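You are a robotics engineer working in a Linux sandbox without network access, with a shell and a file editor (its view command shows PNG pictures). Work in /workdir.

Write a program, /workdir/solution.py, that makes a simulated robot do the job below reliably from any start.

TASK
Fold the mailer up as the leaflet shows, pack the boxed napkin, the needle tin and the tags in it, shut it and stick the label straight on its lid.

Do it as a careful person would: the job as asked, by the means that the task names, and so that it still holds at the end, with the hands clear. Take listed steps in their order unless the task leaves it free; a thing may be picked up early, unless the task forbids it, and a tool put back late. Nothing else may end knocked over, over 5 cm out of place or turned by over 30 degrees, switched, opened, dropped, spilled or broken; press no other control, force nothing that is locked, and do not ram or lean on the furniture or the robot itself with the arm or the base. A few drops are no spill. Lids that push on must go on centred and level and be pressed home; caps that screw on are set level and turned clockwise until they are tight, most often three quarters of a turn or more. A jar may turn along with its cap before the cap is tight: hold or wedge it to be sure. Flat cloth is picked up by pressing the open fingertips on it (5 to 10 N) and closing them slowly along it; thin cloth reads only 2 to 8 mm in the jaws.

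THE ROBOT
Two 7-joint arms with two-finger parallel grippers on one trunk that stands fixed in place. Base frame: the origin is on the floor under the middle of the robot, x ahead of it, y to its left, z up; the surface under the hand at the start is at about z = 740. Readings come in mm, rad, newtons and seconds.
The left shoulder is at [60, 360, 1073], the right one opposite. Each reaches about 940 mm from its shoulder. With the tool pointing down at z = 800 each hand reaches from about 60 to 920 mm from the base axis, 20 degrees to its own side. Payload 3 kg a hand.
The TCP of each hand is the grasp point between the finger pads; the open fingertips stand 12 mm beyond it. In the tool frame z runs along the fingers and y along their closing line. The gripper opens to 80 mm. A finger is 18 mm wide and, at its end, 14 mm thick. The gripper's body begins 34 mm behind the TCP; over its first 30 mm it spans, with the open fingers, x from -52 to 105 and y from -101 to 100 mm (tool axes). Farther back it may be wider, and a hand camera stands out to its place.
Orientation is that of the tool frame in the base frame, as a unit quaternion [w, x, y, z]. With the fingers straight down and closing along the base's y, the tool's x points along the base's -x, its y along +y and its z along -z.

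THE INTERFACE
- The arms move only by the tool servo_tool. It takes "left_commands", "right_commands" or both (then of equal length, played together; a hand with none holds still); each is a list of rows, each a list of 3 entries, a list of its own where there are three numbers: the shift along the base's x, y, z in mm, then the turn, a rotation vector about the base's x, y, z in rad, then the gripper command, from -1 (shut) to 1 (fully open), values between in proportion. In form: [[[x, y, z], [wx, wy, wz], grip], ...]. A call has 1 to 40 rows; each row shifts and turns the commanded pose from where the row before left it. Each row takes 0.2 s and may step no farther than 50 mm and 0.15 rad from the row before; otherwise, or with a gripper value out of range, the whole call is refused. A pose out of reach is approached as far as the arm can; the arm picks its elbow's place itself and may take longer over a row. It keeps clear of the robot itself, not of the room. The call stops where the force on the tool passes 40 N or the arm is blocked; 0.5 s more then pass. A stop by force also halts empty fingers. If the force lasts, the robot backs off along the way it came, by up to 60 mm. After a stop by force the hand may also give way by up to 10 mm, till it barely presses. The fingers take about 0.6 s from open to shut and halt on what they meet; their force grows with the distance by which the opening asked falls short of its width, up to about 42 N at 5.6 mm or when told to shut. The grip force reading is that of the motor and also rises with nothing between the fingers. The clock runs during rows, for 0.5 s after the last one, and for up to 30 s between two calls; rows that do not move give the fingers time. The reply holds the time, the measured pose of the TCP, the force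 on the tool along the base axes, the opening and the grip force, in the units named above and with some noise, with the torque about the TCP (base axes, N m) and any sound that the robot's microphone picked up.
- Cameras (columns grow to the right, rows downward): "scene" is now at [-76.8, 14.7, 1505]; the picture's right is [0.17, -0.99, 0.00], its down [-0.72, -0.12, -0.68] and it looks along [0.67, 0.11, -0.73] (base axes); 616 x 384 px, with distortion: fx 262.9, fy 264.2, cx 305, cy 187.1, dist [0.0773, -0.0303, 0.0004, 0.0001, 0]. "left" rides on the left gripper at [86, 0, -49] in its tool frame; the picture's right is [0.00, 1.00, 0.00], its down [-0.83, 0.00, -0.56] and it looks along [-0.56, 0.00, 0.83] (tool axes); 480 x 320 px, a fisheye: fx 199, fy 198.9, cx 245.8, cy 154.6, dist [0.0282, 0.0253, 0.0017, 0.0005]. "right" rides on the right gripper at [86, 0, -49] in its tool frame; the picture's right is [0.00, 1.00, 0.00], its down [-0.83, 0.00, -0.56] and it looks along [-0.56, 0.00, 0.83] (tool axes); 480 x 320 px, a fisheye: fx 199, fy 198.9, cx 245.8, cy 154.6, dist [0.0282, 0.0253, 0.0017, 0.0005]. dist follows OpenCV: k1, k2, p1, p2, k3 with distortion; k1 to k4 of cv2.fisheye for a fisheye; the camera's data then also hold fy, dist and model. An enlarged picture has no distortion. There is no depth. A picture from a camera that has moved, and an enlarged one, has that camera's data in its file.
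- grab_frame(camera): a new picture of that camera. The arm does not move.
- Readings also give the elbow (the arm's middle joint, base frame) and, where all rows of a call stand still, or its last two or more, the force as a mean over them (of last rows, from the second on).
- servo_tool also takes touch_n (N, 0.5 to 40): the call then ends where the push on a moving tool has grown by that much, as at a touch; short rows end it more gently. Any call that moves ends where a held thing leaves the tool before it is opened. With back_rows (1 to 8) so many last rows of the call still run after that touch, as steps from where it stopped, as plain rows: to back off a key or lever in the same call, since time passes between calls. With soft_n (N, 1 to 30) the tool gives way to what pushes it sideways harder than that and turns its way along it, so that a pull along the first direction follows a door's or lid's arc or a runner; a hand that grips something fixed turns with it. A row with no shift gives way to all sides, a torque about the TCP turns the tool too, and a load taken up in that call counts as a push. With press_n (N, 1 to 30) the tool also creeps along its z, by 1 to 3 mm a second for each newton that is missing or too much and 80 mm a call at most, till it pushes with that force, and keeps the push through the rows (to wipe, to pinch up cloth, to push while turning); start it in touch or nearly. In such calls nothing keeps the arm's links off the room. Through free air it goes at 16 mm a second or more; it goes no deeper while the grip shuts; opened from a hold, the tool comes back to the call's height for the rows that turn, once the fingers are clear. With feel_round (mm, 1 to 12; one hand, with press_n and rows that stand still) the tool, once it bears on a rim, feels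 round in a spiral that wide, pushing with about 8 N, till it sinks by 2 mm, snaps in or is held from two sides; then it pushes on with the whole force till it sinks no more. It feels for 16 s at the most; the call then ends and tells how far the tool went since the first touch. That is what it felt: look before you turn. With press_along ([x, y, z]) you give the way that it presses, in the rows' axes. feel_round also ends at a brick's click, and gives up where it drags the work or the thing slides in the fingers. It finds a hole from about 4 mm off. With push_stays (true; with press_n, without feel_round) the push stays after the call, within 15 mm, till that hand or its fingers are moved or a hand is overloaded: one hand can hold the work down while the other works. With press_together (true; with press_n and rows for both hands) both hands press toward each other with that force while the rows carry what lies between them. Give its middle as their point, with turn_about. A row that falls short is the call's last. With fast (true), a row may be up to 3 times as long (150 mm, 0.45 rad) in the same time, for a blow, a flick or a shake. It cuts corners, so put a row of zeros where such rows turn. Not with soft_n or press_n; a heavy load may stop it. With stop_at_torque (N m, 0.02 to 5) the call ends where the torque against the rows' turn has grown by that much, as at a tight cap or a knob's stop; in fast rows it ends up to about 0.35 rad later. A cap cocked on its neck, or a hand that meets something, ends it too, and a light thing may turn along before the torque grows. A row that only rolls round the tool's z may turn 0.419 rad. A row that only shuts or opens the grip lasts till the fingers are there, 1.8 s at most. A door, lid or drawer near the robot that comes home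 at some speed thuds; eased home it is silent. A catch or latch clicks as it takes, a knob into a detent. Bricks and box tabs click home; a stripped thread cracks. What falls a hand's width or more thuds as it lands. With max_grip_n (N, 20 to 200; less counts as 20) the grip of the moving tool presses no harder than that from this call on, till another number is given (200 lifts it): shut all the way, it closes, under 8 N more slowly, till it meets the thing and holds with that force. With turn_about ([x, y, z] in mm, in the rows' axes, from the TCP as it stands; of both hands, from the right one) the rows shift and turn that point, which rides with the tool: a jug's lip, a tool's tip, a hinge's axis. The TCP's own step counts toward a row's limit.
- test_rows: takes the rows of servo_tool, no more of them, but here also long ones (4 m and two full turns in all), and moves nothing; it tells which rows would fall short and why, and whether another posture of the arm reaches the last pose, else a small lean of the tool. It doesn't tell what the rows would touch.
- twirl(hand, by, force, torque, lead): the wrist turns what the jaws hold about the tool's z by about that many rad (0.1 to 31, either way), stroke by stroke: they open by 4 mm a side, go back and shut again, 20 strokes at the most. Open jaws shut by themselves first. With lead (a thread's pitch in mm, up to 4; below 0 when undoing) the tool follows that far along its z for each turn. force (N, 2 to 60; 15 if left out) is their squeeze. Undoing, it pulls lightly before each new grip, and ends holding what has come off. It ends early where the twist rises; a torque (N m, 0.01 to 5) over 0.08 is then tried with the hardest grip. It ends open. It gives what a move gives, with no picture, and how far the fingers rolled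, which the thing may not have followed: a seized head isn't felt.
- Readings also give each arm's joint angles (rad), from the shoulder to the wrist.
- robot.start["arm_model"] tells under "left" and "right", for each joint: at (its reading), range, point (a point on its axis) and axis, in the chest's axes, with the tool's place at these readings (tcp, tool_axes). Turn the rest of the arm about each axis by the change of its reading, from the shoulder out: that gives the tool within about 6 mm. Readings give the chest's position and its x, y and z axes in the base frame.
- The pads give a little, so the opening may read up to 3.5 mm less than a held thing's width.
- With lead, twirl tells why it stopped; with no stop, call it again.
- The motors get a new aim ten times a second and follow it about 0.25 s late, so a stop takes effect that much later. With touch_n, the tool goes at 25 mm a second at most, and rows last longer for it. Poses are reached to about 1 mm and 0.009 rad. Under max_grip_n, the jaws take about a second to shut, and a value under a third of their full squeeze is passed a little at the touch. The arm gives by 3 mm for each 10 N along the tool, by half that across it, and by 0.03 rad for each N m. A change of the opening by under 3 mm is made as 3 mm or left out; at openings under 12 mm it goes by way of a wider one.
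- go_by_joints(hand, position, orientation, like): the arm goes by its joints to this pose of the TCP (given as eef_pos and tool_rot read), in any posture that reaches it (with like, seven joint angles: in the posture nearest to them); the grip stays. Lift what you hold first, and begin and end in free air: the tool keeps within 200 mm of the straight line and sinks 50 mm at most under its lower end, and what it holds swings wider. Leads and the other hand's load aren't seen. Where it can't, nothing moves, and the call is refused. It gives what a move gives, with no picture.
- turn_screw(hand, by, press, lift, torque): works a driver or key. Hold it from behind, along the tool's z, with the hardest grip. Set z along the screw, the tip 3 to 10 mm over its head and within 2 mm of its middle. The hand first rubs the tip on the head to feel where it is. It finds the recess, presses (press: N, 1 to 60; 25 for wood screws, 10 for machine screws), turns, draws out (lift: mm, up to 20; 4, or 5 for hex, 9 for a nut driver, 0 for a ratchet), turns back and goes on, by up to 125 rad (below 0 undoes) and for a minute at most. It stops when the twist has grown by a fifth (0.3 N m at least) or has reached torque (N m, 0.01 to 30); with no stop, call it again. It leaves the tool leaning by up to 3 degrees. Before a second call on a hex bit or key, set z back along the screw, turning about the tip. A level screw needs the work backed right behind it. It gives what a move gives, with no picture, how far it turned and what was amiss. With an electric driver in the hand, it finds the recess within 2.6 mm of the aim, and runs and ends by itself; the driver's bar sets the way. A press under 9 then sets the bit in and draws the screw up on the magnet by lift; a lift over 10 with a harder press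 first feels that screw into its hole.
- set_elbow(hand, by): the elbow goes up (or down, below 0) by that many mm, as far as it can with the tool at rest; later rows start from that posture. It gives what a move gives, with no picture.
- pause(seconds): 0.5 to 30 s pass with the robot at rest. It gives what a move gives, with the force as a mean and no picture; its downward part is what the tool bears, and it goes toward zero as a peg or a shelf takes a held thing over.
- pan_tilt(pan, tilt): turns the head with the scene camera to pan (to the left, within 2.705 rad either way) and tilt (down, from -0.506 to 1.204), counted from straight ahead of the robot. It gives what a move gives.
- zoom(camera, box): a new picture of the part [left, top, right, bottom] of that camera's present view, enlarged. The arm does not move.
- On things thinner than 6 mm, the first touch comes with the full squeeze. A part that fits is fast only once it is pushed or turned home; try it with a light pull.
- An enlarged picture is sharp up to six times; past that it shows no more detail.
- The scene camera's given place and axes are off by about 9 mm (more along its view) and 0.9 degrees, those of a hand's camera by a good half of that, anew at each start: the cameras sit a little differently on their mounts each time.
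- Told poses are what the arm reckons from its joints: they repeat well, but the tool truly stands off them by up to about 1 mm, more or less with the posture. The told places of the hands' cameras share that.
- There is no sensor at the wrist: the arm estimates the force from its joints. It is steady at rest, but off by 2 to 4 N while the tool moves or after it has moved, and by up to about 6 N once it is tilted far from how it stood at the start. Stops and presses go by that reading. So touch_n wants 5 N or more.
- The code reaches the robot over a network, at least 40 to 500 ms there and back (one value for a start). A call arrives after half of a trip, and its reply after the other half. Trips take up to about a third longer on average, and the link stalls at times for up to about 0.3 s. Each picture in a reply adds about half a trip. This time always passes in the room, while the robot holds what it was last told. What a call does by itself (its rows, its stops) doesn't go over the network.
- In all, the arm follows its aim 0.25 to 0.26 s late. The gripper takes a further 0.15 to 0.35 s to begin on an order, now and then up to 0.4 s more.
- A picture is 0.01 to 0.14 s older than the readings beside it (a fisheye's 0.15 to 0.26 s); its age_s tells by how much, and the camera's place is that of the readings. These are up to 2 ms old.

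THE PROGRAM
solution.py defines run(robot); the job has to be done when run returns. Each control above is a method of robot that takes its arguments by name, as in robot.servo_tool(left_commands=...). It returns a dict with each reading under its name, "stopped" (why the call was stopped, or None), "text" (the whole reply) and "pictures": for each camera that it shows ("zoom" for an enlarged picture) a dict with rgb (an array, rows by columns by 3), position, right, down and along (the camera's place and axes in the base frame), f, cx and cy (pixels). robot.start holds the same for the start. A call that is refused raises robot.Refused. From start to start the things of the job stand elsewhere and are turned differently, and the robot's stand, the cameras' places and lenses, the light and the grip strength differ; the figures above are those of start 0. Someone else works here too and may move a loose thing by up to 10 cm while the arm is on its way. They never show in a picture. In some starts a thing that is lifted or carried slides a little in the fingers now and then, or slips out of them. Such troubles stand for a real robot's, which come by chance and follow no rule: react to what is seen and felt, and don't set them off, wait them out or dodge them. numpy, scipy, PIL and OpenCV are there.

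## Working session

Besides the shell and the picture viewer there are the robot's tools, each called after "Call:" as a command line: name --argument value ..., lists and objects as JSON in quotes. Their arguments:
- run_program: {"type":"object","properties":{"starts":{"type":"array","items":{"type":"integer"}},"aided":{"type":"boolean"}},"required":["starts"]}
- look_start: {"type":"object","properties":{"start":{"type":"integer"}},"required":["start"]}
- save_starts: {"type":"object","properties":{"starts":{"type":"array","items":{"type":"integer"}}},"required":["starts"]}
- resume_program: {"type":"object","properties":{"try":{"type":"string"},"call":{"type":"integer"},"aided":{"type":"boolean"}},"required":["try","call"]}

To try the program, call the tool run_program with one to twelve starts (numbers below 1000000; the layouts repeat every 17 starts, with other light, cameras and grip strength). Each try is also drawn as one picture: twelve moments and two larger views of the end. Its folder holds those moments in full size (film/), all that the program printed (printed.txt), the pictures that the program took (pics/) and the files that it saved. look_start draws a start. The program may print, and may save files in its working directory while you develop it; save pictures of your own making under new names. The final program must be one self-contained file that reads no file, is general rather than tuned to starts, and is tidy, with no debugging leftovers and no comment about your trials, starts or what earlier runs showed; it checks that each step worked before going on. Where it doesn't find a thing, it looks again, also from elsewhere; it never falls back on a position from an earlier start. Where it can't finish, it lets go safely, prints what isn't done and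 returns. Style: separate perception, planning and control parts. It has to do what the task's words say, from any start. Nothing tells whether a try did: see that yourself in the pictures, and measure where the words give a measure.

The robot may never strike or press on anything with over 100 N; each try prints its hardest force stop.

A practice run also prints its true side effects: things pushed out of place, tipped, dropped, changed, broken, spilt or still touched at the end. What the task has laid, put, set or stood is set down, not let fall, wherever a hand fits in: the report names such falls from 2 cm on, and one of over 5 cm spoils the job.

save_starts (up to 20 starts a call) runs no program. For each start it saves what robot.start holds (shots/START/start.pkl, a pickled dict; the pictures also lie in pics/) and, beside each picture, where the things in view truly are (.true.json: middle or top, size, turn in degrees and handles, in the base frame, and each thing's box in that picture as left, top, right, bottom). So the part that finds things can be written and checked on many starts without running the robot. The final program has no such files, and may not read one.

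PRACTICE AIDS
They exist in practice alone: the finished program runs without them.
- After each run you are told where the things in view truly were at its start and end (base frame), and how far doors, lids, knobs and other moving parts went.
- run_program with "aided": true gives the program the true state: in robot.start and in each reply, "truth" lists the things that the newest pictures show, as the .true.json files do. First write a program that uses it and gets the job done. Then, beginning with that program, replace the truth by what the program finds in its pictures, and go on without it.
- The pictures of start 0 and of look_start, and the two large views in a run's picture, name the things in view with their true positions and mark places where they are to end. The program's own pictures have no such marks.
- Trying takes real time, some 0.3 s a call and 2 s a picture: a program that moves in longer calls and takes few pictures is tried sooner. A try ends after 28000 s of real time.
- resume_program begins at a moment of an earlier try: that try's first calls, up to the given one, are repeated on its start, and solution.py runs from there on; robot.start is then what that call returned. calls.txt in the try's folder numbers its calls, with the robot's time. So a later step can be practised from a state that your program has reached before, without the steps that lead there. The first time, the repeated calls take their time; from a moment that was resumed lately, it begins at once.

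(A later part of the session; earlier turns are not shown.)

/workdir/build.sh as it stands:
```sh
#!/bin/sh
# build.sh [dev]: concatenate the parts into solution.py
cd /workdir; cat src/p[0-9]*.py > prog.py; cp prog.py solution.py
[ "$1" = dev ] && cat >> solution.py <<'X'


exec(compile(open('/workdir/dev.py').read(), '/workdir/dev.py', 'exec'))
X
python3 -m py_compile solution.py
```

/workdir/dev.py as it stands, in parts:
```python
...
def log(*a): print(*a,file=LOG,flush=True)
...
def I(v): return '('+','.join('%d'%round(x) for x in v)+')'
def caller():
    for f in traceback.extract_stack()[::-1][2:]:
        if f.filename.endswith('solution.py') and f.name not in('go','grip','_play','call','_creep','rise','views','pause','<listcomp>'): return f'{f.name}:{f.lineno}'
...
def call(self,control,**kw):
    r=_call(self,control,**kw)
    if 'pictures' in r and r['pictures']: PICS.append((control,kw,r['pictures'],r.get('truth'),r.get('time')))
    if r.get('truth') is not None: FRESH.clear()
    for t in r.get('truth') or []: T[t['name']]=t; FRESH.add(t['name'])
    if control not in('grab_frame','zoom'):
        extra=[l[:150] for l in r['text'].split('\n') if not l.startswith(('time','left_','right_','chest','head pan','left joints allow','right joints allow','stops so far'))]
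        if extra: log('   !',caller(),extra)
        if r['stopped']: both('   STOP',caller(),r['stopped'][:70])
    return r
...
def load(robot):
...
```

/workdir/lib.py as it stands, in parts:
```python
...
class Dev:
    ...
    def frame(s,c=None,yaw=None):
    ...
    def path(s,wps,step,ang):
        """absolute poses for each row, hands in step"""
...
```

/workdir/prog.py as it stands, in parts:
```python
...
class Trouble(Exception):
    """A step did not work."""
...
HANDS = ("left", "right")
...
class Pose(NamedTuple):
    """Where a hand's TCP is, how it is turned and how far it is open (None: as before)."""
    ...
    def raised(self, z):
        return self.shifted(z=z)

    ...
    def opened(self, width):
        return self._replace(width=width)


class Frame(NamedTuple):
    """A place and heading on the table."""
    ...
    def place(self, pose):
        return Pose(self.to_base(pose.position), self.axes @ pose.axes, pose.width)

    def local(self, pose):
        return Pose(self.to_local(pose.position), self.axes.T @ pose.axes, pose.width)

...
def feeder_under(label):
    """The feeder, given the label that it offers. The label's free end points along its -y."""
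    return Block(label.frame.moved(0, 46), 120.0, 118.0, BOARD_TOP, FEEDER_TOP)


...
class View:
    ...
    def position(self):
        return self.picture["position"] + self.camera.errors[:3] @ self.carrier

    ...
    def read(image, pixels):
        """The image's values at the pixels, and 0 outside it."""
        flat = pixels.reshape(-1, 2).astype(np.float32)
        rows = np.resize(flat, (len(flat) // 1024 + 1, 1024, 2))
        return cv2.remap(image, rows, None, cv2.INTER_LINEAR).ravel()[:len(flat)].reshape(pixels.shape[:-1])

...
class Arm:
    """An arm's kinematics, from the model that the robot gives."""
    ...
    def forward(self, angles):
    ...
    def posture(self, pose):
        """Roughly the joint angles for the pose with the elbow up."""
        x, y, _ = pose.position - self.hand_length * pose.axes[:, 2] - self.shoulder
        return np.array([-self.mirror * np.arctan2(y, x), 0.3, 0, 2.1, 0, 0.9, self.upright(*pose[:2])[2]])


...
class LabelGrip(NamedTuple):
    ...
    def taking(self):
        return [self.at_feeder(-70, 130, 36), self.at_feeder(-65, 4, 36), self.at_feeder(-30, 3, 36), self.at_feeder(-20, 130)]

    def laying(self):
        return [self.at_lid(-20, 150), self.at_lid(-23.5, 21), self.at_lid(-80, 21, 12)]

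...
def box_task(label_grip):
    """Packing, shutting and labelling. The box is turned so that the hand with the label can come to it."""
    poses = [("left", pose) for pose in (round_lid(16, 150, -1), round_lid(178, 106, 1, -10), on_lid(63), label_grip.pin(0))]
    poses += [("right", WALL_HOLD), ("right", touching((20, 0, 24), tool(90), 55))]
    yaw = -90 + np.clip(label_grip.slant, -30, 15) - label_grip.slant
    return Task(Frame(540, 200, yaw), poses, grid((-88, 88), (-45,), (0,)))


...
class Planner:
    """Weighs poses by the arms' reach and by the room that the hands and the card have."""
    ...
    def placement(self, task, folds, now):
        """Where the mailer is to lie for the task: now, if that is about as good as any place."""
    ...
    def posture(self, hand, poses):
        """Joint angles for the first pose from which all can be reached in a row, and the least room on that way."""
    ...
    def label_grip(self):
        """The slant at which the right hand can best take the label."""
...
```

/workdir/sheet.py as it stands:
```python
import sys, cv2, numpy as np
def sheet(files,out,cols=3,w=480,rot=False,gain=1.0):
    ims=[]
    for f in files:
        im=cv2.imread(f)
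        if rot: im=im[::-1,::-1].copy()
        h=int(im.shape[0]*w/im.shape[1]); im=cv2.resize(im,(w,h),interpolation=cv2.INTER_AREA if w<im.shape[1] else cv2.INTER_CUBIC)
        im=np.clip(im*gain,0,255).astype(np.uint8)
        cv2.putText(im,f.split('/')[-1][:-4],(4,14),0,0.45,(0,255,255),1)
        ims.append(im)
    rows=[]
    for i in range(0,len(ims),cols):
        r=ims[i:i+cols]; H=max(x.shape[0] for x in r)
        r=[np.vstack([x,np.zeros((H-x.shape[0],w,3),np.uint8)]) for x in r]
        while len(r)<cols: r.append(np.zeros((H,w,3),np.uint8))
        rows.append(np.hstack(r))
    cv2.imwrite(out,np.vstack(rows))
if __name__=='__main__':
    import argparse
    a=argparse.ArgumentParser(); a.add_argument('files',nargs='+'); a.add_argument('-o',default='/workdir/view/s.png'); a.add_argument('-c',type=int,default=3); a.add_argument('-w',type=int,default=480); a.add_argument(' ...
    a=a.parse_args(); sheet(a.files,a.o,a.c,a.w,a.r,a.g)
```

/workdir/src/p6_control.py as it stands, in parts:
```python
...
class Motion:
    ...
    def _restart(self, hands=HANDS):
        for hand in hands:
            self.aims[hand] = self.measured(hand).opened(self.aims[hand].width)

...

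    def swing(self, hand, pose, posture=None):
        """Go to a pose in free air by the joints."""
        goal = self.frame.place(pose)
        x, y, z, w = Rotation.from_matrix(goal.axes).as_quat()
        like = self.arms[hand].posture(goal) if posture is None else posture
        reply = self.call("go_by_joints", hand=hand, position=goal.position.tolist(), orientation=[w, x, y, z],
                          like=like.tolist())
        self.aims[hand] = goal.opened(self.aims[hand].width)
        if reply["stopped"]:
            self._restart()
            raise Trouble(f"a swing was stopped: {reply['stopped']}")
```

Call:
resume_program --try "084_start15" --call 634 --aided true

```text
start 15: the program ran to its end; ended at 1205 s after 52 calls; force stops 0; side effects: om label is still touched; picture: runs/086_start15/film.png
truly, at the start (base frame, mm): mailer middle [498.0, 267.0, 741.0], turned -35.0 degrees; boxed napkin middle [609.0, -213.0, 754.0], turned -9.0 degrees; mailer inside top [500.0, 270.0, 743.0], turned -35.0 degrees; needle tin middle [547.0, -283.0, 754.0], turned -16.0 degrees; tags middle [641.0, -300.0, 754.0], turned -7.0 degrees; label middle [626.0, -119.0, 821.0], turned -11.0 degrees; mailer front wall middle [451.0, 198.0, 741.0], turned to 0.0 degrees (shut 90.0, open 0.0); mailer right front ear middle [540.0, 138.0, 741.0], turned to -0.0 degrees (shut 90.0, open 0.0); mailer right outer wall middle [598.0, 198.0, 741.0], turned to -0.0 degrees (shut 90.0, open 0.0); mailer back wall middle [546.0, 336.0, 741.0], turned to -0.0 degrees (shut 90.0, open 0.0); mailer left front ear middle [363.0, 260.0, 741.0], turned to -0.0 degrees (shut 90.0, open 0.0); mailer left outer wall middle [399.0, 336.0, 741.0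], turned to -0.0 degrees (shut 90.0, open 0.0); mailer right back ear middle [634.0, 274.0, 741.0], turned to 0.0 degrees (shut 90.0, open 0.0); mailer right wall top middle [627.0, 178.0, 741.0], turned to -0.0 degrees (shut 90.0, open 0.0); label feeder middle [635.0, -74.0, 783.0], turned -11.0 degrees; mailer left back ear middle [456.0, 396.0, 741.0], turned to 0.0 degrees (shut 90.0, open 0.0)
truly, at the end (base frame, mm): mailer middle [501.0, 200.0, 741.0], turned -90.0 degrees; label middle [627.0, -113.0, 932.0], turned -10.0 degrees; label feeder middle [635.0, -74.0, 783.0], turned -11.0 degrees; order board middle [617.0, -169.0, 743.0], turned -11.0 degrees; mailer right wall top middle [501.0, 115.0, 806.0], turned to 92.3 degrees (shut 90.0, open 0.0); mailer right outer wall middle [501.0, 111.0, 774.0], turned to 89.6 degrees (shut 90.0, open 0.0); mailer right inner wall middle [501.0, 119.0, 775.0], turned to 87.0 degrees (shut 90.0, open 0.0); mailer right lid wing middle [503.0, 124.0, 782.0], turned to 93.5 degrees (shut 90.0, open 0.0); mailer right front ear middle [472.0, 115.0, 773.0], turned to 89.5 degrees (shut 90.0, open 0.0); mailer left wall top middle [500.0, 285.0, 807.0], turned to 80.0 degrees (shut 90.0, open 0.0); mailer left outer wall middle [500.0, 288.0, 774.0], turned to 89.7 degrees (shut 90.0, open 0.0); mailer leaflet middle [922.0, 75.0, 873.0], turned -87.0 degrees; mailer left lid wing middle [502.0, 277.0, 782.0], turned to 90.4 degrees (shut 90.0, open 0.0); mailer left inner wall middle [500.0, 281.0, 776.0], turned to 99.3 degrees (shut 90.0, open 0.0); mailer lid middle [502.0, 200.0, 806.0], turned to 90.5 degrees (shut 90.0, open 0.0); mailer back wall middle [552.0, 200.0, 774.0], turned to 90.3 degrees (shut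 90.0, open 0.0)
truly, parts that move: mailer front wall turns from 90 (shut) to 0 (open) degrees: 0 at the start, 0 to 90 on the way, 89.7 at the end; mailer right front ear turns from 90 (shut) to 0 (open) degrees: -0 at the start, -0 to 89.5 on the way, 89.5 at the end; mailer right outer wall turns from 90 (shut) to 0 (open) degrees: -0 at the start, -0 to 89.9 on the way, 89.6 at the end; mailer back wall turns from 90 (shut) to 0 (open) degrees: -0 at the start, -0 to 90.8 on the way, 90.3 at the end; mailer left front ear turns from 90 (shut) to 0 (open) degrees: -0 at the start, -0 to 89.5 on the way, 89.5 at the end; mailer left outer wall turns from 90 (shut) to 0 (open) degrees: -0 at the start, -0 to 89.7 on the way, 89.7 at the end; mailer right back ear turns from 90 (shut) to 0 (open) degrees: 0 at the start, 0 to 0 on the way, 0 at the end; mailer right wall top turns from 90 (shut) to 0 (open) degrees: -0 at the start, -0 to 92.4 on the way, 92.3 at the end
== lid t1175.9 r96 (499,202,-90) L90 T89 lw90 napkin(5,2,11)y1.0 le tin(-1,2,27)y1.0 tags(1,2,43)y1.0
== take_label t1203.6 r128 (499,202,-90) lw90 rw94 napkin(5,2,11)y1.0 le tin(-1,2,27)y1.0 tags(1,2,43)y1.0
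TROUBLE go_by_joints was refused: it found no way there; nothing moved ['lay_label:1905', '_swing:1882', 'swing:1340', 'call:18', 'call:1230']
end F90 B90 L90 T89 lo90 lt80 li99 lfe90 lbe90 lw90 ro90 rt92 ri87 rfe90 rbe89 rw94  napkin(5,2,11)y1.0 le tin(-1,2,27)y1.0 tags(1,2,43)y1.0
```

View /workdir/runs/086_start15/film.png

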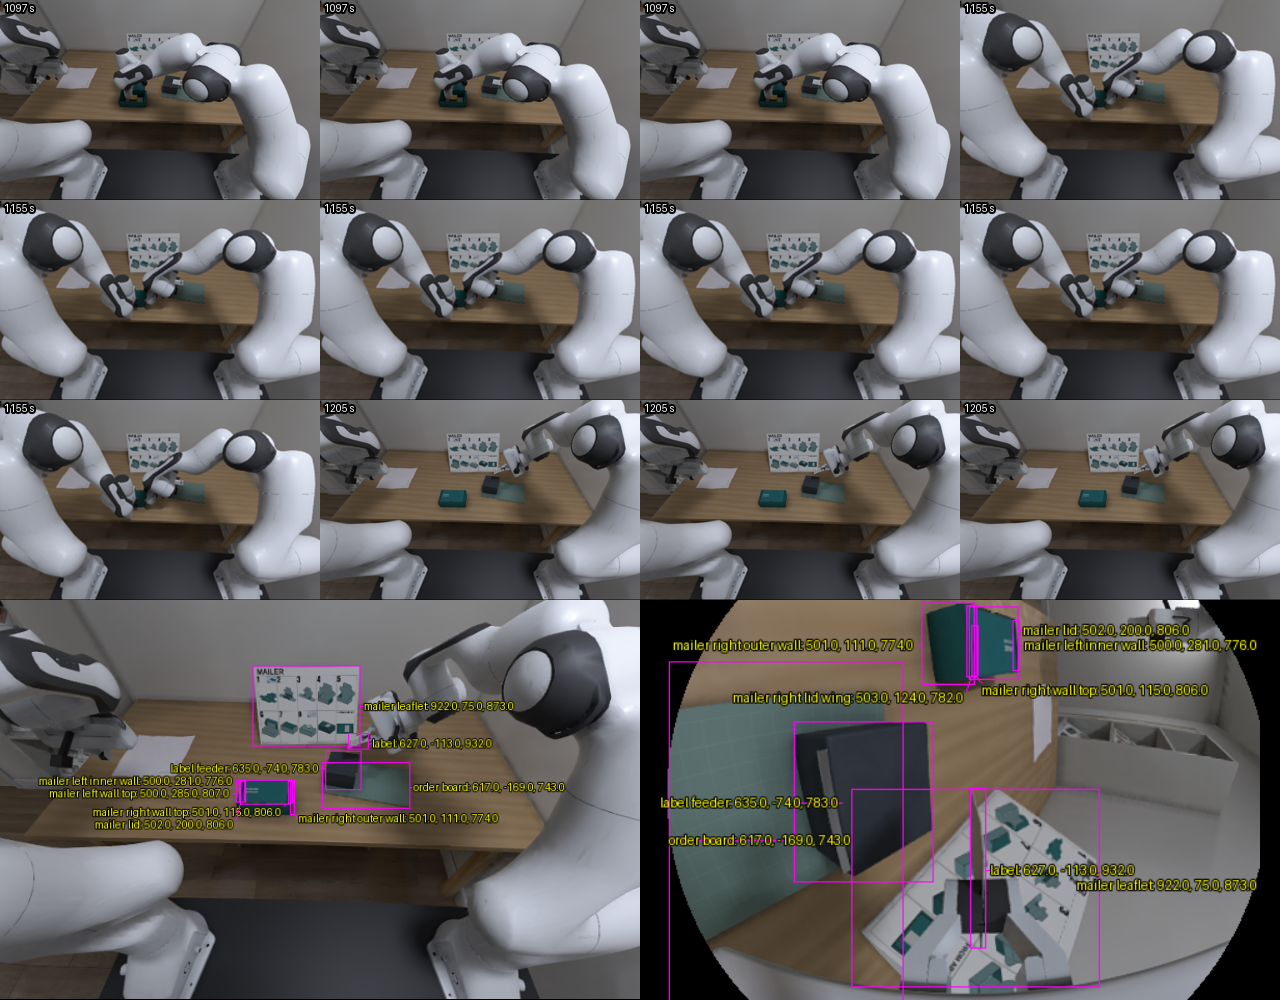

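```bash
cd /workdir && cat runs/086_start15/log.txt | cut -c1-220; tail -8 runs/086_start15/calls.txt | cut -c1-250; ls runs/086_start15/pics | tail -20; cat z.sh
```

```text
state /workdir/state/n_1093.9_671_520.pkl 1.136666666666713
==== begin lid
  hover:1398             t1100 r at(0,0,175) lag(0,0,0) F(1,1,0) w46 | L-86 lw90 rw94 napkin(2,0,11)y1.0 le tin(-4,-1,27)y1.0 tags(-3,-1,43)y1.0
  hover:1410             t1106 l at(-1,209,176) lag(-1,-1,0) F(-1,0,0) w0 r at(90,0,188) lag(0,0,-1) F(0,2,-2) w67 | L-86 T66 lw90 rw94 napkin(2,0,11)y1.0 le tin(-4,-1,27)y1.0 tags(-3,-1,43)y1.0
  SEE see:1463 2 (499,200,-90) sup 248 mis 0.05 err[0.1 1.4] yaw-0.3 rw98/94 lw95/90 T64/66 L-87/-86
  approach:1418          t1110 l at(0,209,143) lag(0,-1,0) F(-1,-1,-1) w0 r at(90,0,102) lag(0,0,0) F(1,3,0) w67 | L-86 T66 lw90 rw94 napkin(4,2,11)y1.0 le tin(-2,1,27)y1.0 tags(-1,1,43)y1.0
  SEE see:1463 2 (500,200,-90) sup 171 mis 0.08 err[-0.3  0.2] yaw-0.2 rw98/94 lw94/90 T67/66 L-86/-86
  approach:1420          t1113 l at(1,209,118) lag(1,0,1) F(1,-3,0) w0 r at(90,0,78) lag(-1,0,0) F(1,2,0) w67 | L-86 T66 lw90 rw94 napkin(4,1,11)y1.0 le tin(-2,0,27)y1.0 tags(-1,0,43)y1.0
  bear_down:1529         t1114 r at(90,0,70) lag(0,0,0) F(0,2,0) w67 | L-86 T66 lw90 rw94 napkin(4,1,11)y1.0 le tin(-2,0,27)y1.0 tags(-1,0,43)y1.0
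  bear_down:1531         t1116 r at(91,0,66) lag(-1,1,5) F(2,2,12) w67 | L-86 T66 lw90 rw94 napkin(4,1,11)y1.0 le tin(-2,0,27)y1.0 tags(-1,0,43)y1.0
  bear_down:1534         t1117 r at(92,0,66) lag(-1,2,8) F(1,1,17) w67 | L-86 T66 lw90 rw94 napkin(4,1,11)y1.0 le tin(-2,0,27)y1.0 tags(0,0,43)y1.0
  lid:1861               t1121 l at(0,162,109) lag(0,-1,1) F(-1,0,1) w0 | L-87 T94 lw90 rw94 napkin(4,1,11)y1.0 le tin(-2,0,27)y1.0 tags(0,0,43)y1.0
  lid:1862               t1131 l at(0,-60,103) lag(0,-1,1) F(0,-2,2) w0 | L63 T75 lw90 rw94 napkin(4,1,11)y1.0 le tin(-2,0,27)y1.0 tags(0,0,43)y1.0
  lid:1864               t1134 l at(-1,-2,212) lag(-1,-1,1) F(0,-1,0) w0 | L9 T68 lw90 rw94 napkin(4,1,11)y1.0 le tin(-2,0,27)y1.0 tags(0,0,43)y1.0
  lid:1865               t1149 l at(-1,-69,70) lag(-1,-1,1) F(0,-1,0) w0 | L63 T105 lw90 rw94 napkin(4,1,11)y1.0 le tin(-2,0,27)y1.0 tags(0,1,43)y1.0
  lid:1868               t1153 l at(-1,-80,26) lag(-1,-1,1) F(1,-3,0) w0 | L87 T92 lw90 rw94 napkin(4,1,11)y1.0 le tin(-2,0,27)y1.0 tags(-1,1,43)y1.0
  lid:1869               t1155 l at(-1,-79,19) lag(-1,0,3) F(-2,-3,8) w0 | L91 T89 lw90 rw94 napkin(4,1,11)y1.0 le tin(-2,1,27)y1.0 tags(-1,1,43)y1.0
  lid:1871               t1161 l at(-1,-80,37) lag(-1,-1,1) F(0,-2,0) w0 | L90 T89 lw90 rw94 napkin(3,1,11)y1.0 le tin(-3,1,27)y1.0 tags(-1,1,43)y1.0
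  lid:1872               t1164 l at(-1,-80,111) lag(-1,0,1) F(-1,0,0) w0 | L90 T89 rw94 napkin(3,1,11)y1.0 le tin(-3,1,27)y1.0 tags(-1,1,43)y1.0
  hover:1398             t1166 l at(-2,-80,175) lag(-2,0,0) F(0,-1,1) w0 r at(92,-2,189) lag(-1,0,1) F(2,2,-1) w67 | L90 T89 lw90 rw94 napkin(3,1,11)y1.0 le tin(-3,1,27)y1.0 tags(-1,1,43)y1.0
  hover:1404             t1168 l at(-82,-79,176) lag(-2,0,0) F(2,-2,0) w0 r at(172,-2,188) lag(-1,0,0) F(0,2,0) w67 | L90 T89 lw90 napkin(3,1,11)y1.0 le tin(-3,1,27)y1.0 tags(-1,1,43)y1.0
  hover:1410             t1174 l at(-190,0,175) lag(0,0,0) F(1,-1,1) w0 | L90 T89 lw90 napkin(3,1,11)y1.0 le tin(-3,1,27)y1.0 tags(-1,1,43)y1.0
  SEE see:1463 1 (499,202,-90) sup 125 mis 0.00 err[1.8 1.6] yaw-0.1 L84/90
== lid t1175.9 r96 (499,202,-90) L90 T89 lw90 napkin(5,2,11)y1.0 le tin(-1,2,27)y1.0 tags(1,2,43)y1.0
==== begin take_label
  hover:1410             t1183 r at(0,0,175) lag(0,0,0) F(1,1,0) w36 | L90 rw94 napkin(5,2,11)y1.0 le tin(-1,2,27)y1.0 tags(1,2,43)y1.0
  FIND still_there:1500 label (625,-119,-11) score 0.86 err[1.1 0.1] yaw-0.4 z81 0.0s
  take_label:1891        t1185 r at(0,0,221) lag(0,0,1) F(1,-1,-1) w36 | L90 rw94 napkin(5,2,11)y1.0 le tin(-1,2,27)y1.0 tags(1,2,43)y1.0
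  take_label:1893        t1190 r at(1,-60,81) lag(0,0,0) F(3,-1,1) w36 | lw90 rw94 napkin(5,2,11)y1.0 le tin(-1,2,27)y1.0 tags(1,2,43)y1.0
  take_label:1894        t1192 r at(1,-24,81) lag(0,0,0) F(3,-2,0) w36 | L90 rw94 napkin(5,2,11)y1.0 le tin(-1,2,27)y1.0 tags(1,2,43)y1.0
  take_label:1895        t1195 r at(2,-23,88) lag(0,1,4) F(1,1,10) w0 | L90 rw94 napkin(5,2,11)y1.0 le tin(-1,2,27)y1.0 tags(1,2,43)y1.0
  take_label:1896        t1197 r at(1,-20,102) lag(0,0,0) F(3,-1,0) w0 | L90 rw94 napkin(5,2,11)y1.0 le tin(-1,2,27)y1.0 tags(1,2,43)y1.0
  take_label:1897        t1200 r at(1,-14,148) lag(0,1,0) F(2,-1,-1) w0 | L90 rw94 napkin(5,2,11)y1.0 le tin(-1,2,27)y1.0 tags(1,2,43)y1.0
  take_label:1898        t1201 r at(1,-14,207) lag(0,0,0) F(3,-2,0) w0 | lw90 rw94 napkin(5,2,11)y1.0 le tin(-1,2,27)y1.0 tags(1,2,43)y1.0
== take_label t1203.6 r128 (499,202,-90) lw90 rw94 napkin(5,2,11)y1.0 le tin(-1,2,27)y1.0 tags(1,2,43)y1.0
==== begin lay_label
TROUBLE go_by_joints was refused: it found no way there; nothing moved ['lay_label:1905', '_swing:1882', 'swing:1340', 'call:18', 'call:1230']
end F90 B90 L90 T89 lo90 lt80 li99 lfe90 lbe90 lw90 ro90 rt92 ri87 rfe90 rbe89 rw94  napkin(5,2,11)y1.0 le tin(-1,2,27)y1.0 tags(1,2,43)y1.0
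678 1195.2 s servo_tool
679 1197.2 s servo_tool
680 1199.8 s servo_tool
681 1201.2 s servo_tool
682 1202.3 s pause
683 1202.4 s grab_frame
684 1203.6 s pause
685 1204.9 s zoom
706_left.json
706_left.png
707_right.json
707_right.png
710_left.json
710_left.png
711_right.json
711_right.png
734_left.json
734_left.png
740_right.json
740_right.png
750_right.json
750_right.png
753_zoom.json
753_zoom.png
#!/bin/sh
# contact sheet of the newest run's pictures: z.sh pattern width cols [gain] [run]
cd /workdir; R=${5:-$(ls -d runs/* | tail -1)}; python3 -c "
import cv2,numpy as np; cv2.imwrite('view/s.png',np.zeros((8,8,3),np.uint8))"
python3 sheet.py $(ls $R/pics/*$1.png | head -12) -w $2 -c $3 -g ${4:-1.3}
```

```bash
cd /workdir && cat /tmp/t7.py | head -60; ls runs/086_start15; grep -n "joint" runs/086_start15/printed.txt | head
```

```text
import sys; sys.path.insert(0,'/workdir')
from prog import *
import pickle,time
np.set_printoptions(precision=2, suppress=True, linewidth=200)
R=pickle.load(open('/workdir/state/rooms.pkl','rb'))
for s,(st,now,room,things) in R.items():
    if len(sys.argv)>1 and str(s) not in sys.argv[1:]: continue
    things['feeder']=feeder_under(things['label']); P=Planner({h:Arm(st,h) for h in HANDS},room,things); t=time.time()
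    lg=P.label_grip(); L=things['label'].frame
    q,rm=P.posture('right',[L.place(lg.at_feeder(*p)) for p in ((-70,70,36),(-30,3,36),(-20,90))])
    folds={'front':90,'back':89,'lid':-88,'tuck':67,**{f'{h} {n}':90 for h in HANDS for n in('outer','top','inner','front ear','back ear','wing')}}
    task=box_task(lg); box=P.placement(task,folds,Frame(521,210,-92))
    q2,rm2=P.posture('right',[box.place(lg.at_lid(*p)) for p in ((-20,120),(-24,21),(-80,21))])
    txt=f'{s:2d} slant{lg.slant} room{rm:.2f} put{rm2:.2f}'
    for n in ITEMS:
        pk=Picker(P,n,box); g,c=pk.grip()
        if c>0.8:
            sh=pk.shift(); txt+=f' | {c:.1f} {"drag" if sh.gripped else "push"}{sh.start.position.round()}->{sh.end.position.round()[:2]} z{-sh.start.axes[:,2]} {sh.cost:.1f}'
        del things[n]
    print(txt,'%.0fs'%(time.time()-t))
calls.txt
film
film.png
log.txt
pics
pics.pkl
printed.txt
solution.py
3:TROUBLE go_by_joints was refused: it found no way there; nothing moved ['lay_label:1905', '_swing:1882', 'swing:1340', 'call:18', 'call:1230']
```

```bash
cd /workdir && cat > /tmp/t8.py <<'E'
import sys; sys.path.insert(0,'/workdir')
from prog import *
import pickle,time
np.set_printoptions(precision=2, suppress=True, linewidth=200)
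R=pickle.load(open('/workdir/state/rooms.pkl','rb'))
for s,(st,now,room,things) in R.items():
    if len(sys.argv)>1 and str(s) not in sys.argv[1:]: continue
    things['feeder']=feeder_under(things['label']); P=Planner({h:Arm(st,h) for h in HANDS},room,things); t=time.time()
    lg=P.label_grip(); L=things['label'].frame
    q,rm=P.posture('right',[L.place(p) for p in lg.taking()])
    folds={'front':90,'back':89,'lid':-88,'tuck':67,**{f'{h} {n}':90 for h in HANDS for n in('outer','top','inner','front ear','back ear','wing')}}
    task=box_task(lg); box=P.placement(task,folds,Frame(521,210,-92))
    q2,rm2=P.posture('right',[box.place(p) for p in lg.laying()])
    q3,rm3=P.posture('right',[L.place(p) for p in lg.taking()]+[box.place(p) for p in lg.laying()])
    print(f'{s:2d} label{np.array(L).round()} box{np.array(box).round()} slant{lg.slant} room{rm:.2f} put{rm2:.2f} both{rm3:.2f}',q,q2,'%.0fs'%(time.time()-t))
print(P.arms['right'].limits.T)
E
python3 /tmp/t8.py
```

```text
 0 label[ 637. -156.  101.] box[540. 200. -65.] slant-55 room0.15 put0.46 both-1.00 [-0.12  1.06  0.32  0.96  0.68  1.82  1.88] [ 1.16  0.84 -0.05  1.29 -1.08  1.52 -0.08] 2s
 1 label[ 592. -125.  -54.] box[482. 208. -87.] slant15 room0.53 put0.82 both0.29 [-1.27  0.32  1.58  2.5   2.08  0.37 -1.  ] [ 1.28  0.39 -0.33  2.01 -1.83  0.46 -2.23] 2s
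 2 label[ 698. -204.  177.] box[521 210 -92] slant15 room0.58 put0.84 both0.58 [ 0.61  0.75 -0.03  1.4  -0.93  1.52 -2.32] [ 0.99  0.43 -0.04  1.93 -1.77  0.58 -2.34] 2s
 3 label[ 616. -290.   67.] box[540. 200. -75.] slant-45 room0.40 put0.51 both-1.00 [ 0.4   0.87 -0.87  1.54  1.37  1.99  1.68] [ 1.14  0.81 -0.04  1.32 -1.05  1.47  0.04] 2s
 4 label[ 509. -193.  112.] box[473. 191. -92.] slant15 room0.41 put0.91 both0.41 [ 0.75  0.91 -0.47  1.15 -0.01  2.13 -1.85] [ 1.14  0.33 -0.13  2.08 -1.76  0.61 -2.27] 2s
 5 label[ 583. -275. -141.] box[506. 200. -90.] slant0 room0.62 put0.82 both0.62 [-0.28  0.16  0.87  2.41 -1.39  1.2   0.88] [ 1.07  0.45 -0.03  1.91 -1.5   0.84  0.62] 2s
 6 label[ 602. -222. -175.] box[521 210 -92] slant0 room0.76 put0.78 both0.76 [ 0.67  0.56 -0.03  1.71 -0.81  1.6   0.86] [ 1.06  0.5  -0.02  1.83 -1.46  0.87  0.59] 2s
 7 label[ 784. -159.  -24.] box[521 210 -92] slant15 room0.61 put0.84 both0.19 [-0.02  0.64 -0.01  1.6   1.19  1.18 -0.42] [ 0.99  0.43 -0.04  1.93 -1.77  0.58 -2.34] 2s
 8 label[ 588. -150.   97.] box[549. 200. -78.] slant-45 room0.40 put0.44 both-1.00 [ 0.49  0.99 -0.7   1.18  1.23  2.11  1.67] [ 1.34  0.88 -0.37  1.26 -0.8   1.4  -0.04] 2s
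 9 label[ 724. -175.   76.] box[598. 200. -70.] slant-55 room0.15 put0.11 both-1.00 [ 0.34  1.17 -0.81  0.99  1.75  1.93  1.92] [ 1.48  1.23 -0.88  0.98 -0.32  1.39 -0.41] 2s
10 label[ 521. -334. -175.] box[482. 225. -87.] slant0 room0.75 put0.82 both0.74 [-0.2   0.31  0.78  2.21 -1.04  1.58  1.04] [ 1.12  0.46 -0.03  1.89 -1.5   0.84  0.61] 1s
11 label[ 654. -288.  -90.] box[521 210 -92] slant-15 room0.44 put0.69 both0.44 [ 0.27  0.02 -0.07  2.5  -2.23  0.55  0.85] [ 1.11  0.61 -0.01  1.64 -1.2   1.16  0.41] 2s
12 label[ 621. -300.  178.] box[521 210 -92] slant0 room0.76 put0.79 both0.76 [ 0.52  0.55 -0.02  1.72 -0.83  1.58  0.85] [ 1.06  0.5  -0.02  1.83 -1.46  0.87  0.59] 2s
13 label[ 636. -304. -110.] box[521 210 -92] slant0 room0.48 put0.78 both0.48 [ 0.55 -0.01 -0.31  2.55 -2.15  0.61  0.99] [ 1.06  0.5  -0.02  1.83 -1.46  0.87  0.59] 2s
14 label[739. -62.  19.] box[549. 191. -70.] slant-55 room0.56 put0.37 both0.06 [-0.34  0.63  0.71  1.81  2.05  0.31  1.38] [ 1.34  0.93 -0.36  1.2  -0.82  1.49 -0.15] 2s
15 label[ 626. -119.  -11.] box[506. 200. -90.] slant15 room0.87 put0.85 both0.27 [ 0.05  0.37 -0.03  2.03  1.14  1.25 -0.62] [ 1.25  0.41 -0.33  1.98 -1.78  0.47 -2.26] 2s
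16 label[ 575. -170. -115.] box[473. 216. -84.] slant0 room0.51 put0.85 both0.51 [ 1.74  0.04 -1.07  2.53 -1.61  0.85  0.87] [ 1.11  0.42 -0.03  1.95 -1.55  0.8   0.64] 1s
[[-2.86 -1.73 -2.86  0.1  -2.86 -0.58 -3.65]
 [ 2.86  1.73  2.86  3.04  2.86  3.12  2.08]]
```

```bash
cd /workdir && python3 - <<'E'
s=open('src/p6_control.py').read()
old=s[s.index("    def swing(self"):]
new='''    def swing(self, hand, pose, posture=None, splits=2):
        """Go to a pose in free air by the joints, in parts if there is no direct way."""
        arm, goal = self.arms[hand], self.frame.place(pose)
        x, y, z, w = Rotation.from_matrix(goal.axes).as_quat()
        like = arm.posture(goal) if posture is None else posture
        try:
            reply = self.call("go_by_joints", hand=hand, position=goal.position.tolist(), orientation=[w, x, y, z],
                              like=like.tolist())
        except Trouble:
            if not splits:
                raise
            middle = (like + self.state[hand + "_joint angles"]) / 2
            halfway = Pose((self.aims[hand].position + goal.position) / 2, arm.forward(middle)[0].axes).raised(40)
            self.swing(hand, self.frame.local(halfway), middle, splits - 1)
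            self.swing(hand, pose, like, splits - 1)
            return
        self.aims[hand] = goal.opened(self.aims[hand].width)
        if reply["stopped"]:
            self._restart()
            raise Trouble(f"a swing was stopped: {reply['stopped']}")
'''
open('src/p6_control.py','w').write(s.replace(old,new))
s=open('dev.py').read()
s=s.replace("""    if control not in('grab_frame','zoom'):
""","""    if control=='go_by_joints': log('  swing',caller(),kw['hand'][0],'t%.0f'%r['time'],I(kw['position']),np.array(r[kw['hand']+'_joint angles']))
    if control not in('grab_frame','zoom'):
""")
open('dev.py','w').write(s)
E
python3 -c "
import pickle; s=pickle.load(open('/workdir/shots/0/start.pkl','rb')); print(s.keys())"; ./build.sh dev
```

```text
dict_keys(['stopped', 'text', 'time', 'left_eef_pos', 'left_tool_rot', 'left_ft_force', 'left_wrist_torque', 'left_grip_width', 'left_finger_force', 'left_joint angles', 'left_elbow', 'right_eef_pos', 'right_tool_rot', 'right_ft_force', 'right_wrist_torque', 'right_grip_width', 'right_finger_force', 'right_joint angles', 'right_elbow', 'chest position', 'chest axes', 'head pan, tilt', 'pictures', 'arm_model'])
```

Call:
resume_program --try "086_start15" --call 684 --aided true

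```text
start 15: the program ran to its end; ended at 1320 s after 54 calls; force stops 0; side effects: none; picture: runs/087_start15/film.png
truly, at the start (base frame, mm): mailer middle [498.0, 267.0, 741.0], turned -35.0 degrees; boxed napkin middle [609.0, -213.0, 754.0], turned -9.0 degrees; mailer inside top [500.0, 270.0, 743.0], turned -35.0 degrees; needle tin middle [547.0, -283.0, 754.0], turned -16.0 degrees; tags middle [641.0, -300.0, 754.0], turned -7.0 degrees; label middle [626.0, -119.0, 821.0], turned -11.0 degrees; mailer front wall middle [451.0, 198.0, 741.0], turned to 0.0 degrees (shut 90.0, open 0.0); mailer right front ear middle [540.0, 138.0, 741.0], turned to -0.0 degrees (shut 90.0, open 0.0); mailer right outer wall middle [598.0, 198.0, 741.0], turned to -0.0 degrees (shut 90.0, open 0.0); mailer back wall middle [546.0, 336.0, 741.0], turned to -0.0 degrees (shut 90.0, open 0.0); mailer left front ear middle [363.0, 260.0, 741.0], turned to -0.0 degrees (shut 90.0, open 0.0); mailer left outer wall middle [399.0, 336.0, 741.0], turned to -0.0 degrees (shut 90.0, open 0.0); mailer right back ear middle [634.0, 274.0, 741.0], turned to 0.0 degrees (shut 90.0, open 0.0); mailer right wall top middle [627.0, 178.0, 741.0], turned to -0.0 degrees (shut 90.0, open 0.0); label feeder middle [635.0, -74.0, 783.0], turned -11.0 degrees; mailer left back ear middle [456.0, 396.0, 741.0], turned to 0.0 degrees (shut 90.0, open 0.0)
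truly, at the end (base frame, mm): mailer middle [502.0, 199.0, 741.0], turned -90.0 degrees; label middle [503.0, 179.0, 806.0], turned -90.0 degrees; mailer left wall top middle [501.0, 285.0, 807.0], turned to 79.8 degrees (shut 90.0, open 0.0); order board middle [617.0, -169.0, 743.0], turned -11.0 degrees; mailer left outer wall middle [501.0, 288.0, 774.0], turned to 89.7 degrees (shut 90.0, open 0.0); mailer left inner wall middle [501.0, 281.0, 776.0], turned to 99.5 degrees (shut 90.0, open 0.0); mailer left lid wing middle [503.0, 276.0, 780.0], turned to 90.4 degrees (shut 90.0, open 0.0); label feeder middle [635.0, -74.0, 783.0], turned -11.0 degrees; mailer lid middle [502.0, 199.0, 804.0], turned to 91.5 degrees (shut 90.0, open 0.0); mailer front wall middle [450.0, 199.0, 774.0], turned to 89.3 degrees (shut 90.0, open 0.0); mailer tuck flap middle [453.0, 199.0, 773.0], turned to 88.1 degrees (shut 90.0, open 0.0)
truly, parts that move: mailer front wall turns from 90 (shut) to 0 (open) degrees: 0 at the start, 0 to 90 on the way, 89.3 at the end; mailer right front ear turns from 90 (shut) to 0 (open) degrees: -0 at the start, -0 to -0 on the way, -0 at the end; mailer right outer wall turns from 90 (shut) to 0 (open) degrees: -0 at the start, -0 to 89.9 on the way, 89.6 at the end; mailer back wall turns from 90 (shut) to 0 (open) degrees: -0 at the start, -0 to 91.1 on the way, 91.1 at the end; mailer left front ear turns from 90 (shut) to 0 (open) degrees: -0 at the start, -0 to 89.5 on the way, 89.5 at the end; mailer left outer wall turns from 90 (shut) to 0 (open) degrees: -0 at the start, -0 to 89.7 on the way, 89.7 at the end; mailer right back ear turns from 90 (shut) to 0 (open) degrees: 0 at the start, 0 to 0 on the way, 0 at the end; mailer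 right wall top turns from 90 (shut) to 0 (open) degrees: -0 at the start, -0 to 92.4 on the way, 92.1 at the end
== lay_label t1245.3 r86 (499,201,-90) L92 T88 lw90 napkin(5,2,11)y1.0 le tin(-1,2,27)y1.0 tags(0,2,43)y1.0 label(22,3,66)y0.0
== press_label t1320.1 r143 (498,201,-90) L92 T88 lw90 napkin(5,4,11)y1.0 le tin(-1,4,27)y1.0 tags(1,4,43)y1.0 label(22,4,66)y0.0t3
end F89 B91 L92 T88 lo90 lt80 li100 lfe90 lbe90 lw90 ro90 rt92 ri87 rfe90 rbe89 rw94  napkin(5,4,11)y1.0 le tin(-1,4,27)y1.0 tags(1,4,43)y1.0 label(22,4,66)y0.0t3
```

View /workdir/runs/087_start15/film.png

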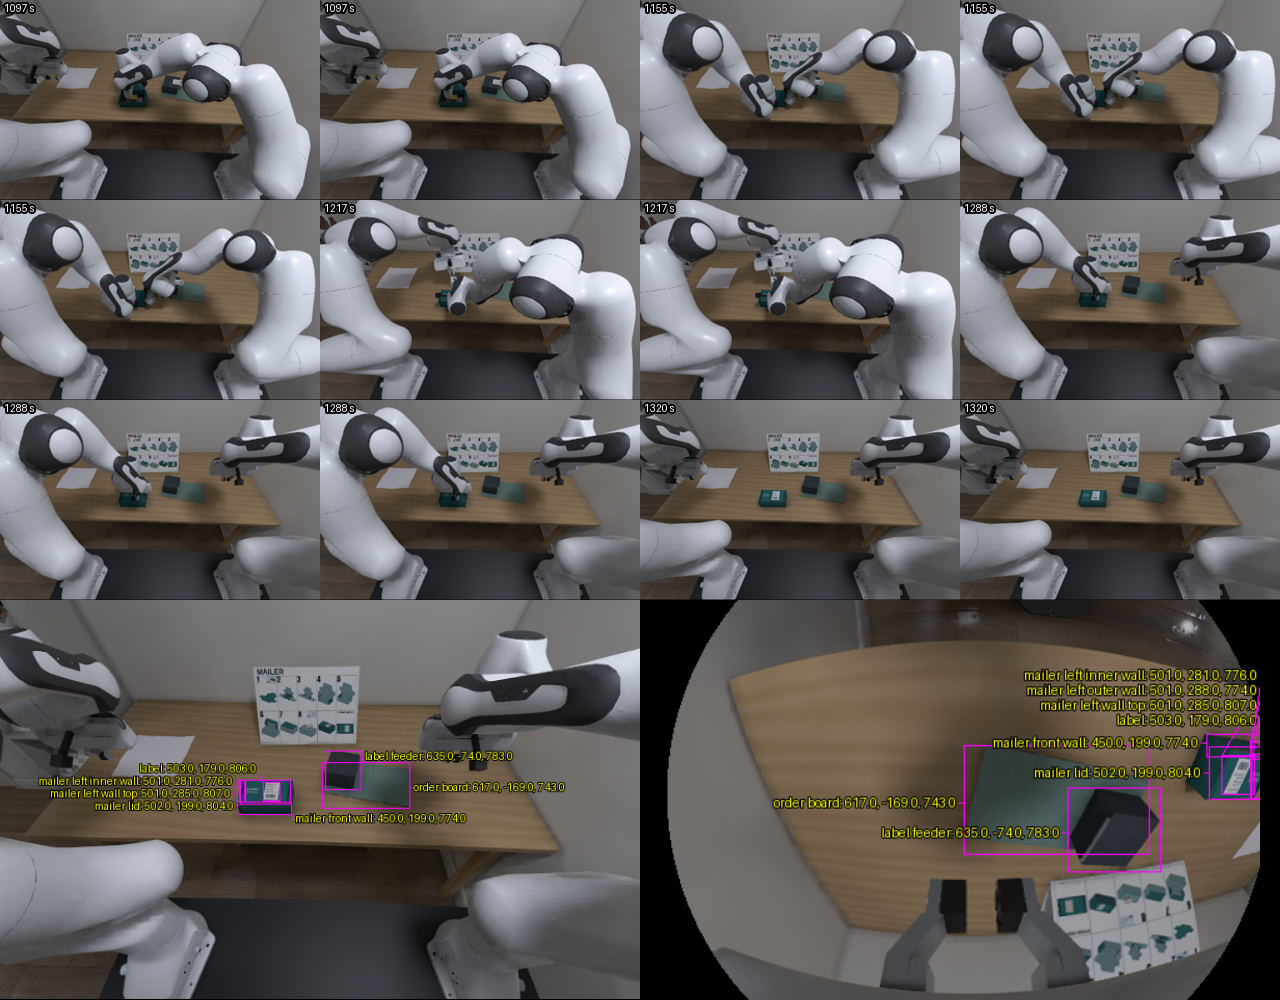

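```bash
cd /workdir && cat runs/087_start15/log.txt | cut -c1-200 | sed 's/napkin.*y1.0//'; ./z.sh "" 480 3; ls runs/087_start15/pics
```

```text
state /workdir/state/n_1203.6_670_478.pkl 0.8000000000000114
==== begin lay_label
  swing swing:1341 r t1208 (551,17,997) [ 0.8  0.3 -0.1  1.8 -0.3  1.1 -1.3]
  swing swing:1341 r t1212 (477,177,961) [ 1.2  0.4 -0.3  2.  -1.8  0.5 -2.3]
  lay_label:1915         t1214 r at(22,-13,135) lag(0,0,0) F(1,1,1) w0 | L90 T89 lw90 rw94  label(21,7,119)y0.0t37
  swing swing:1341 l t1217 (589,198,922) [-0.2  0.6  0.5  1.7  0.1  1.5  0.5]
  SEE see:1472 2 (499,201,-90) sup 304 mis 0.00 err[0.6 1.8] yaw-0.2 L99/90
  lay_label:1919         t1219 r at(21,-13,125) lag(0,0,0) F(1,1,1) w0 l at(5,82,173) lag(0,0,0) F(0,-1,-1) w0 | L90 T89 lw90  label(21,7,109)y0.
  lay_label:1921         t1220 r at(21,-13,115) lag(0,0,1) F(-1,3,1) w0 | L90 T89 lw90  label(21,7,100)y0.0t36
  lay_label:1921         t1222 r at(21,-13,105) lag(0,0,0) F(2,2,1) w0 | L90 T89 lw90  label(21,7,89)y0.0t36
  lay_label:1921         t1223 r at(21,-14,95) lag(0,0,0) F(2,2,0) w0 | L90 T89 lw90  label(21,9,84)y0.0t25
  lay_label:1921         t1225 r at(22,-16,86) lag(1,0,0) F(1,2,1) w0 | L90 T89 lw90  label(22,8,80)y0.0t17
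  lay_label:1923         t1228 l at(20,24,83) lag(-1,2,1) F(-3,3,5) w0 | L90 T89 lw90  label(22,6,79)y0.0t15
  lay_label:1924         t1231 l at(20,24,74) lag(-1,1,4) F(-8,-1,16) w0 | L92 T88 lw90  label(21,6,79)y0.0t26
  lay_label:1925         t1232 r at(22,-16,91) lag(0,-3,0) F(1,-4,-2) w12 | L92 T88 lw90  label(22,6,79)y0.0t24
  lay_label:1926         t1236 r at(21,-46,91) lag(0,0,1) F(0,1,0) w12 | L92 T88 lw90  label(22,3,68)y0.0t4
  lay_label:1927         t1240 l at(5,83,172) lag(-1,0,0) F(0,-3,-2) w0 | L92 T88 lw90  label(22,3,66)y0.0
  lay_label:1928         t1243 r at(22,-70,180) lag(0,0,0) F(0,2,-1) w12 | L92 T88 lw90  label(22,3,66)y0.0
== lay_label t1245.3 r86 (499,201,-90) L92 T88 lw90  label(22,3,66)y0.0
==== begin press_label
  hover:1407             t1246 l at(5,83,180) lag(-1,0,0) F(-1,-3,0) w0 r at(22,-69,240) lag(0,1,0) F(1,2,-1) w12 | L92 T88 lw90  label(22,3,66)y
  hover:1413             t1248 l at(-76,83,180) lag(-2,1,0) F(0,-2,0) w0 r at(101,-70,241) lag(0,0,0) F(0,1,0) w12 | L92 T88 lw90  label(22,3,66)
  swing swing:1341 r t1252 (440,-330,1032) [ 0.1 -0.5 -0.   2.6  0.   1.   0.1]
  swing swing:1341 l t1254 (529,181,927) [ 0.4  0.1 -0.   2.4  0.   0.7  0.4]
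  hover:1419             t1254 l at(21,30,175) lag(1,1,0) F(-1,-1,0) w0 | L92 T88 lw90  label(22,3,66)y0.0
  SEE see:1472 1 (498,201,-90) sup 157 mis 0.05 err[1.  2.7] yaw-0.4 L87/92
  approach:1427          t1257 l at(20,29,101) lag(0,0,0) F(-1,0,2) w0 | L92 T88 lw90  label(22,4,66)y0.0
  SEE see:1472 1 (498,201,-90) sup 189 mis 0.04 err[1.1 2.5] yaw-0.4 L102/92
  approach:1429          t1259 l at(21,30,76) lag(1,0,0) F(1,-1,0) w0 | L92 T88 lw90 rw94  label(22,3,66)y0.0
  press_label:1935       t1269 l at(33,32,72) lag(1,0,0) F(-1,0,0) w0 | L92 T88 lw90 rw94  label(22,3,66)y0.0
  press_label:1935       t1280 l at(32,16,72) lag(0,0,0) F(1,-3,1) w0 | L92 T88 lw90 rw94  label(22,3,66)y0.0
  press_label:1935       t1291 l at(32,2,71) lag(0,0,-1) F(-2,-2,0) w0 | L92 T88 lw90 rw94  label(22,3,66)y0.0
  press_label:1935       t1302 l at(32,-13,72) lag(0,0,0) F(-2,-3,1) w0 | L92 T88 lw90 rw94  label(22,4,66)y0.0
  press_label:1935       t1313 l at(32,-29,72) lag(0,0,0) F(1,-2,-1) w0 | L92 T88 lw90 rw94  label(22,4,66)y0.0t3
  press_label:1936       t1314 l at(32,-29,150) lag(0,0,0) F(0,-2,0) w0 | L92 T88 lw90 rw94  label(22,4,66)y0.0t3
  hover:1407             t1317 l at(32,-28,175) lag(0,0,0) F(0,-1,0) w0 | L92 T88 lw90  label(22,4,66)y0.0t3
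  swing swing:1341 l t1319 (420,560,1032) [-0.5 -0.4  0.   2.6  0.   0.9 -0.5]
== press_label t1320.1 r143 (498,201,-90) L92 T88 lw90  label(22,4,66)y0.0t3
end F89 B91 L92 T88 lo90 lt80 li100 lfe90 lbe90 lw90 ro90 rt92 ri87 rfe90 rbe89 rw94   label(22,4,66)y0.0t3
760_left.json
760_left.png
761_right.json
761_right.png
768_left.json
768_left.png
769_right.json
769_right.png
777_left.json
777_left.png
778_right.json
778_right.png
786_left.json
786_left.png
789_left.json
789_left.png
804_left.json
804_left.png
808_zoom.json
808_zoom.png
```

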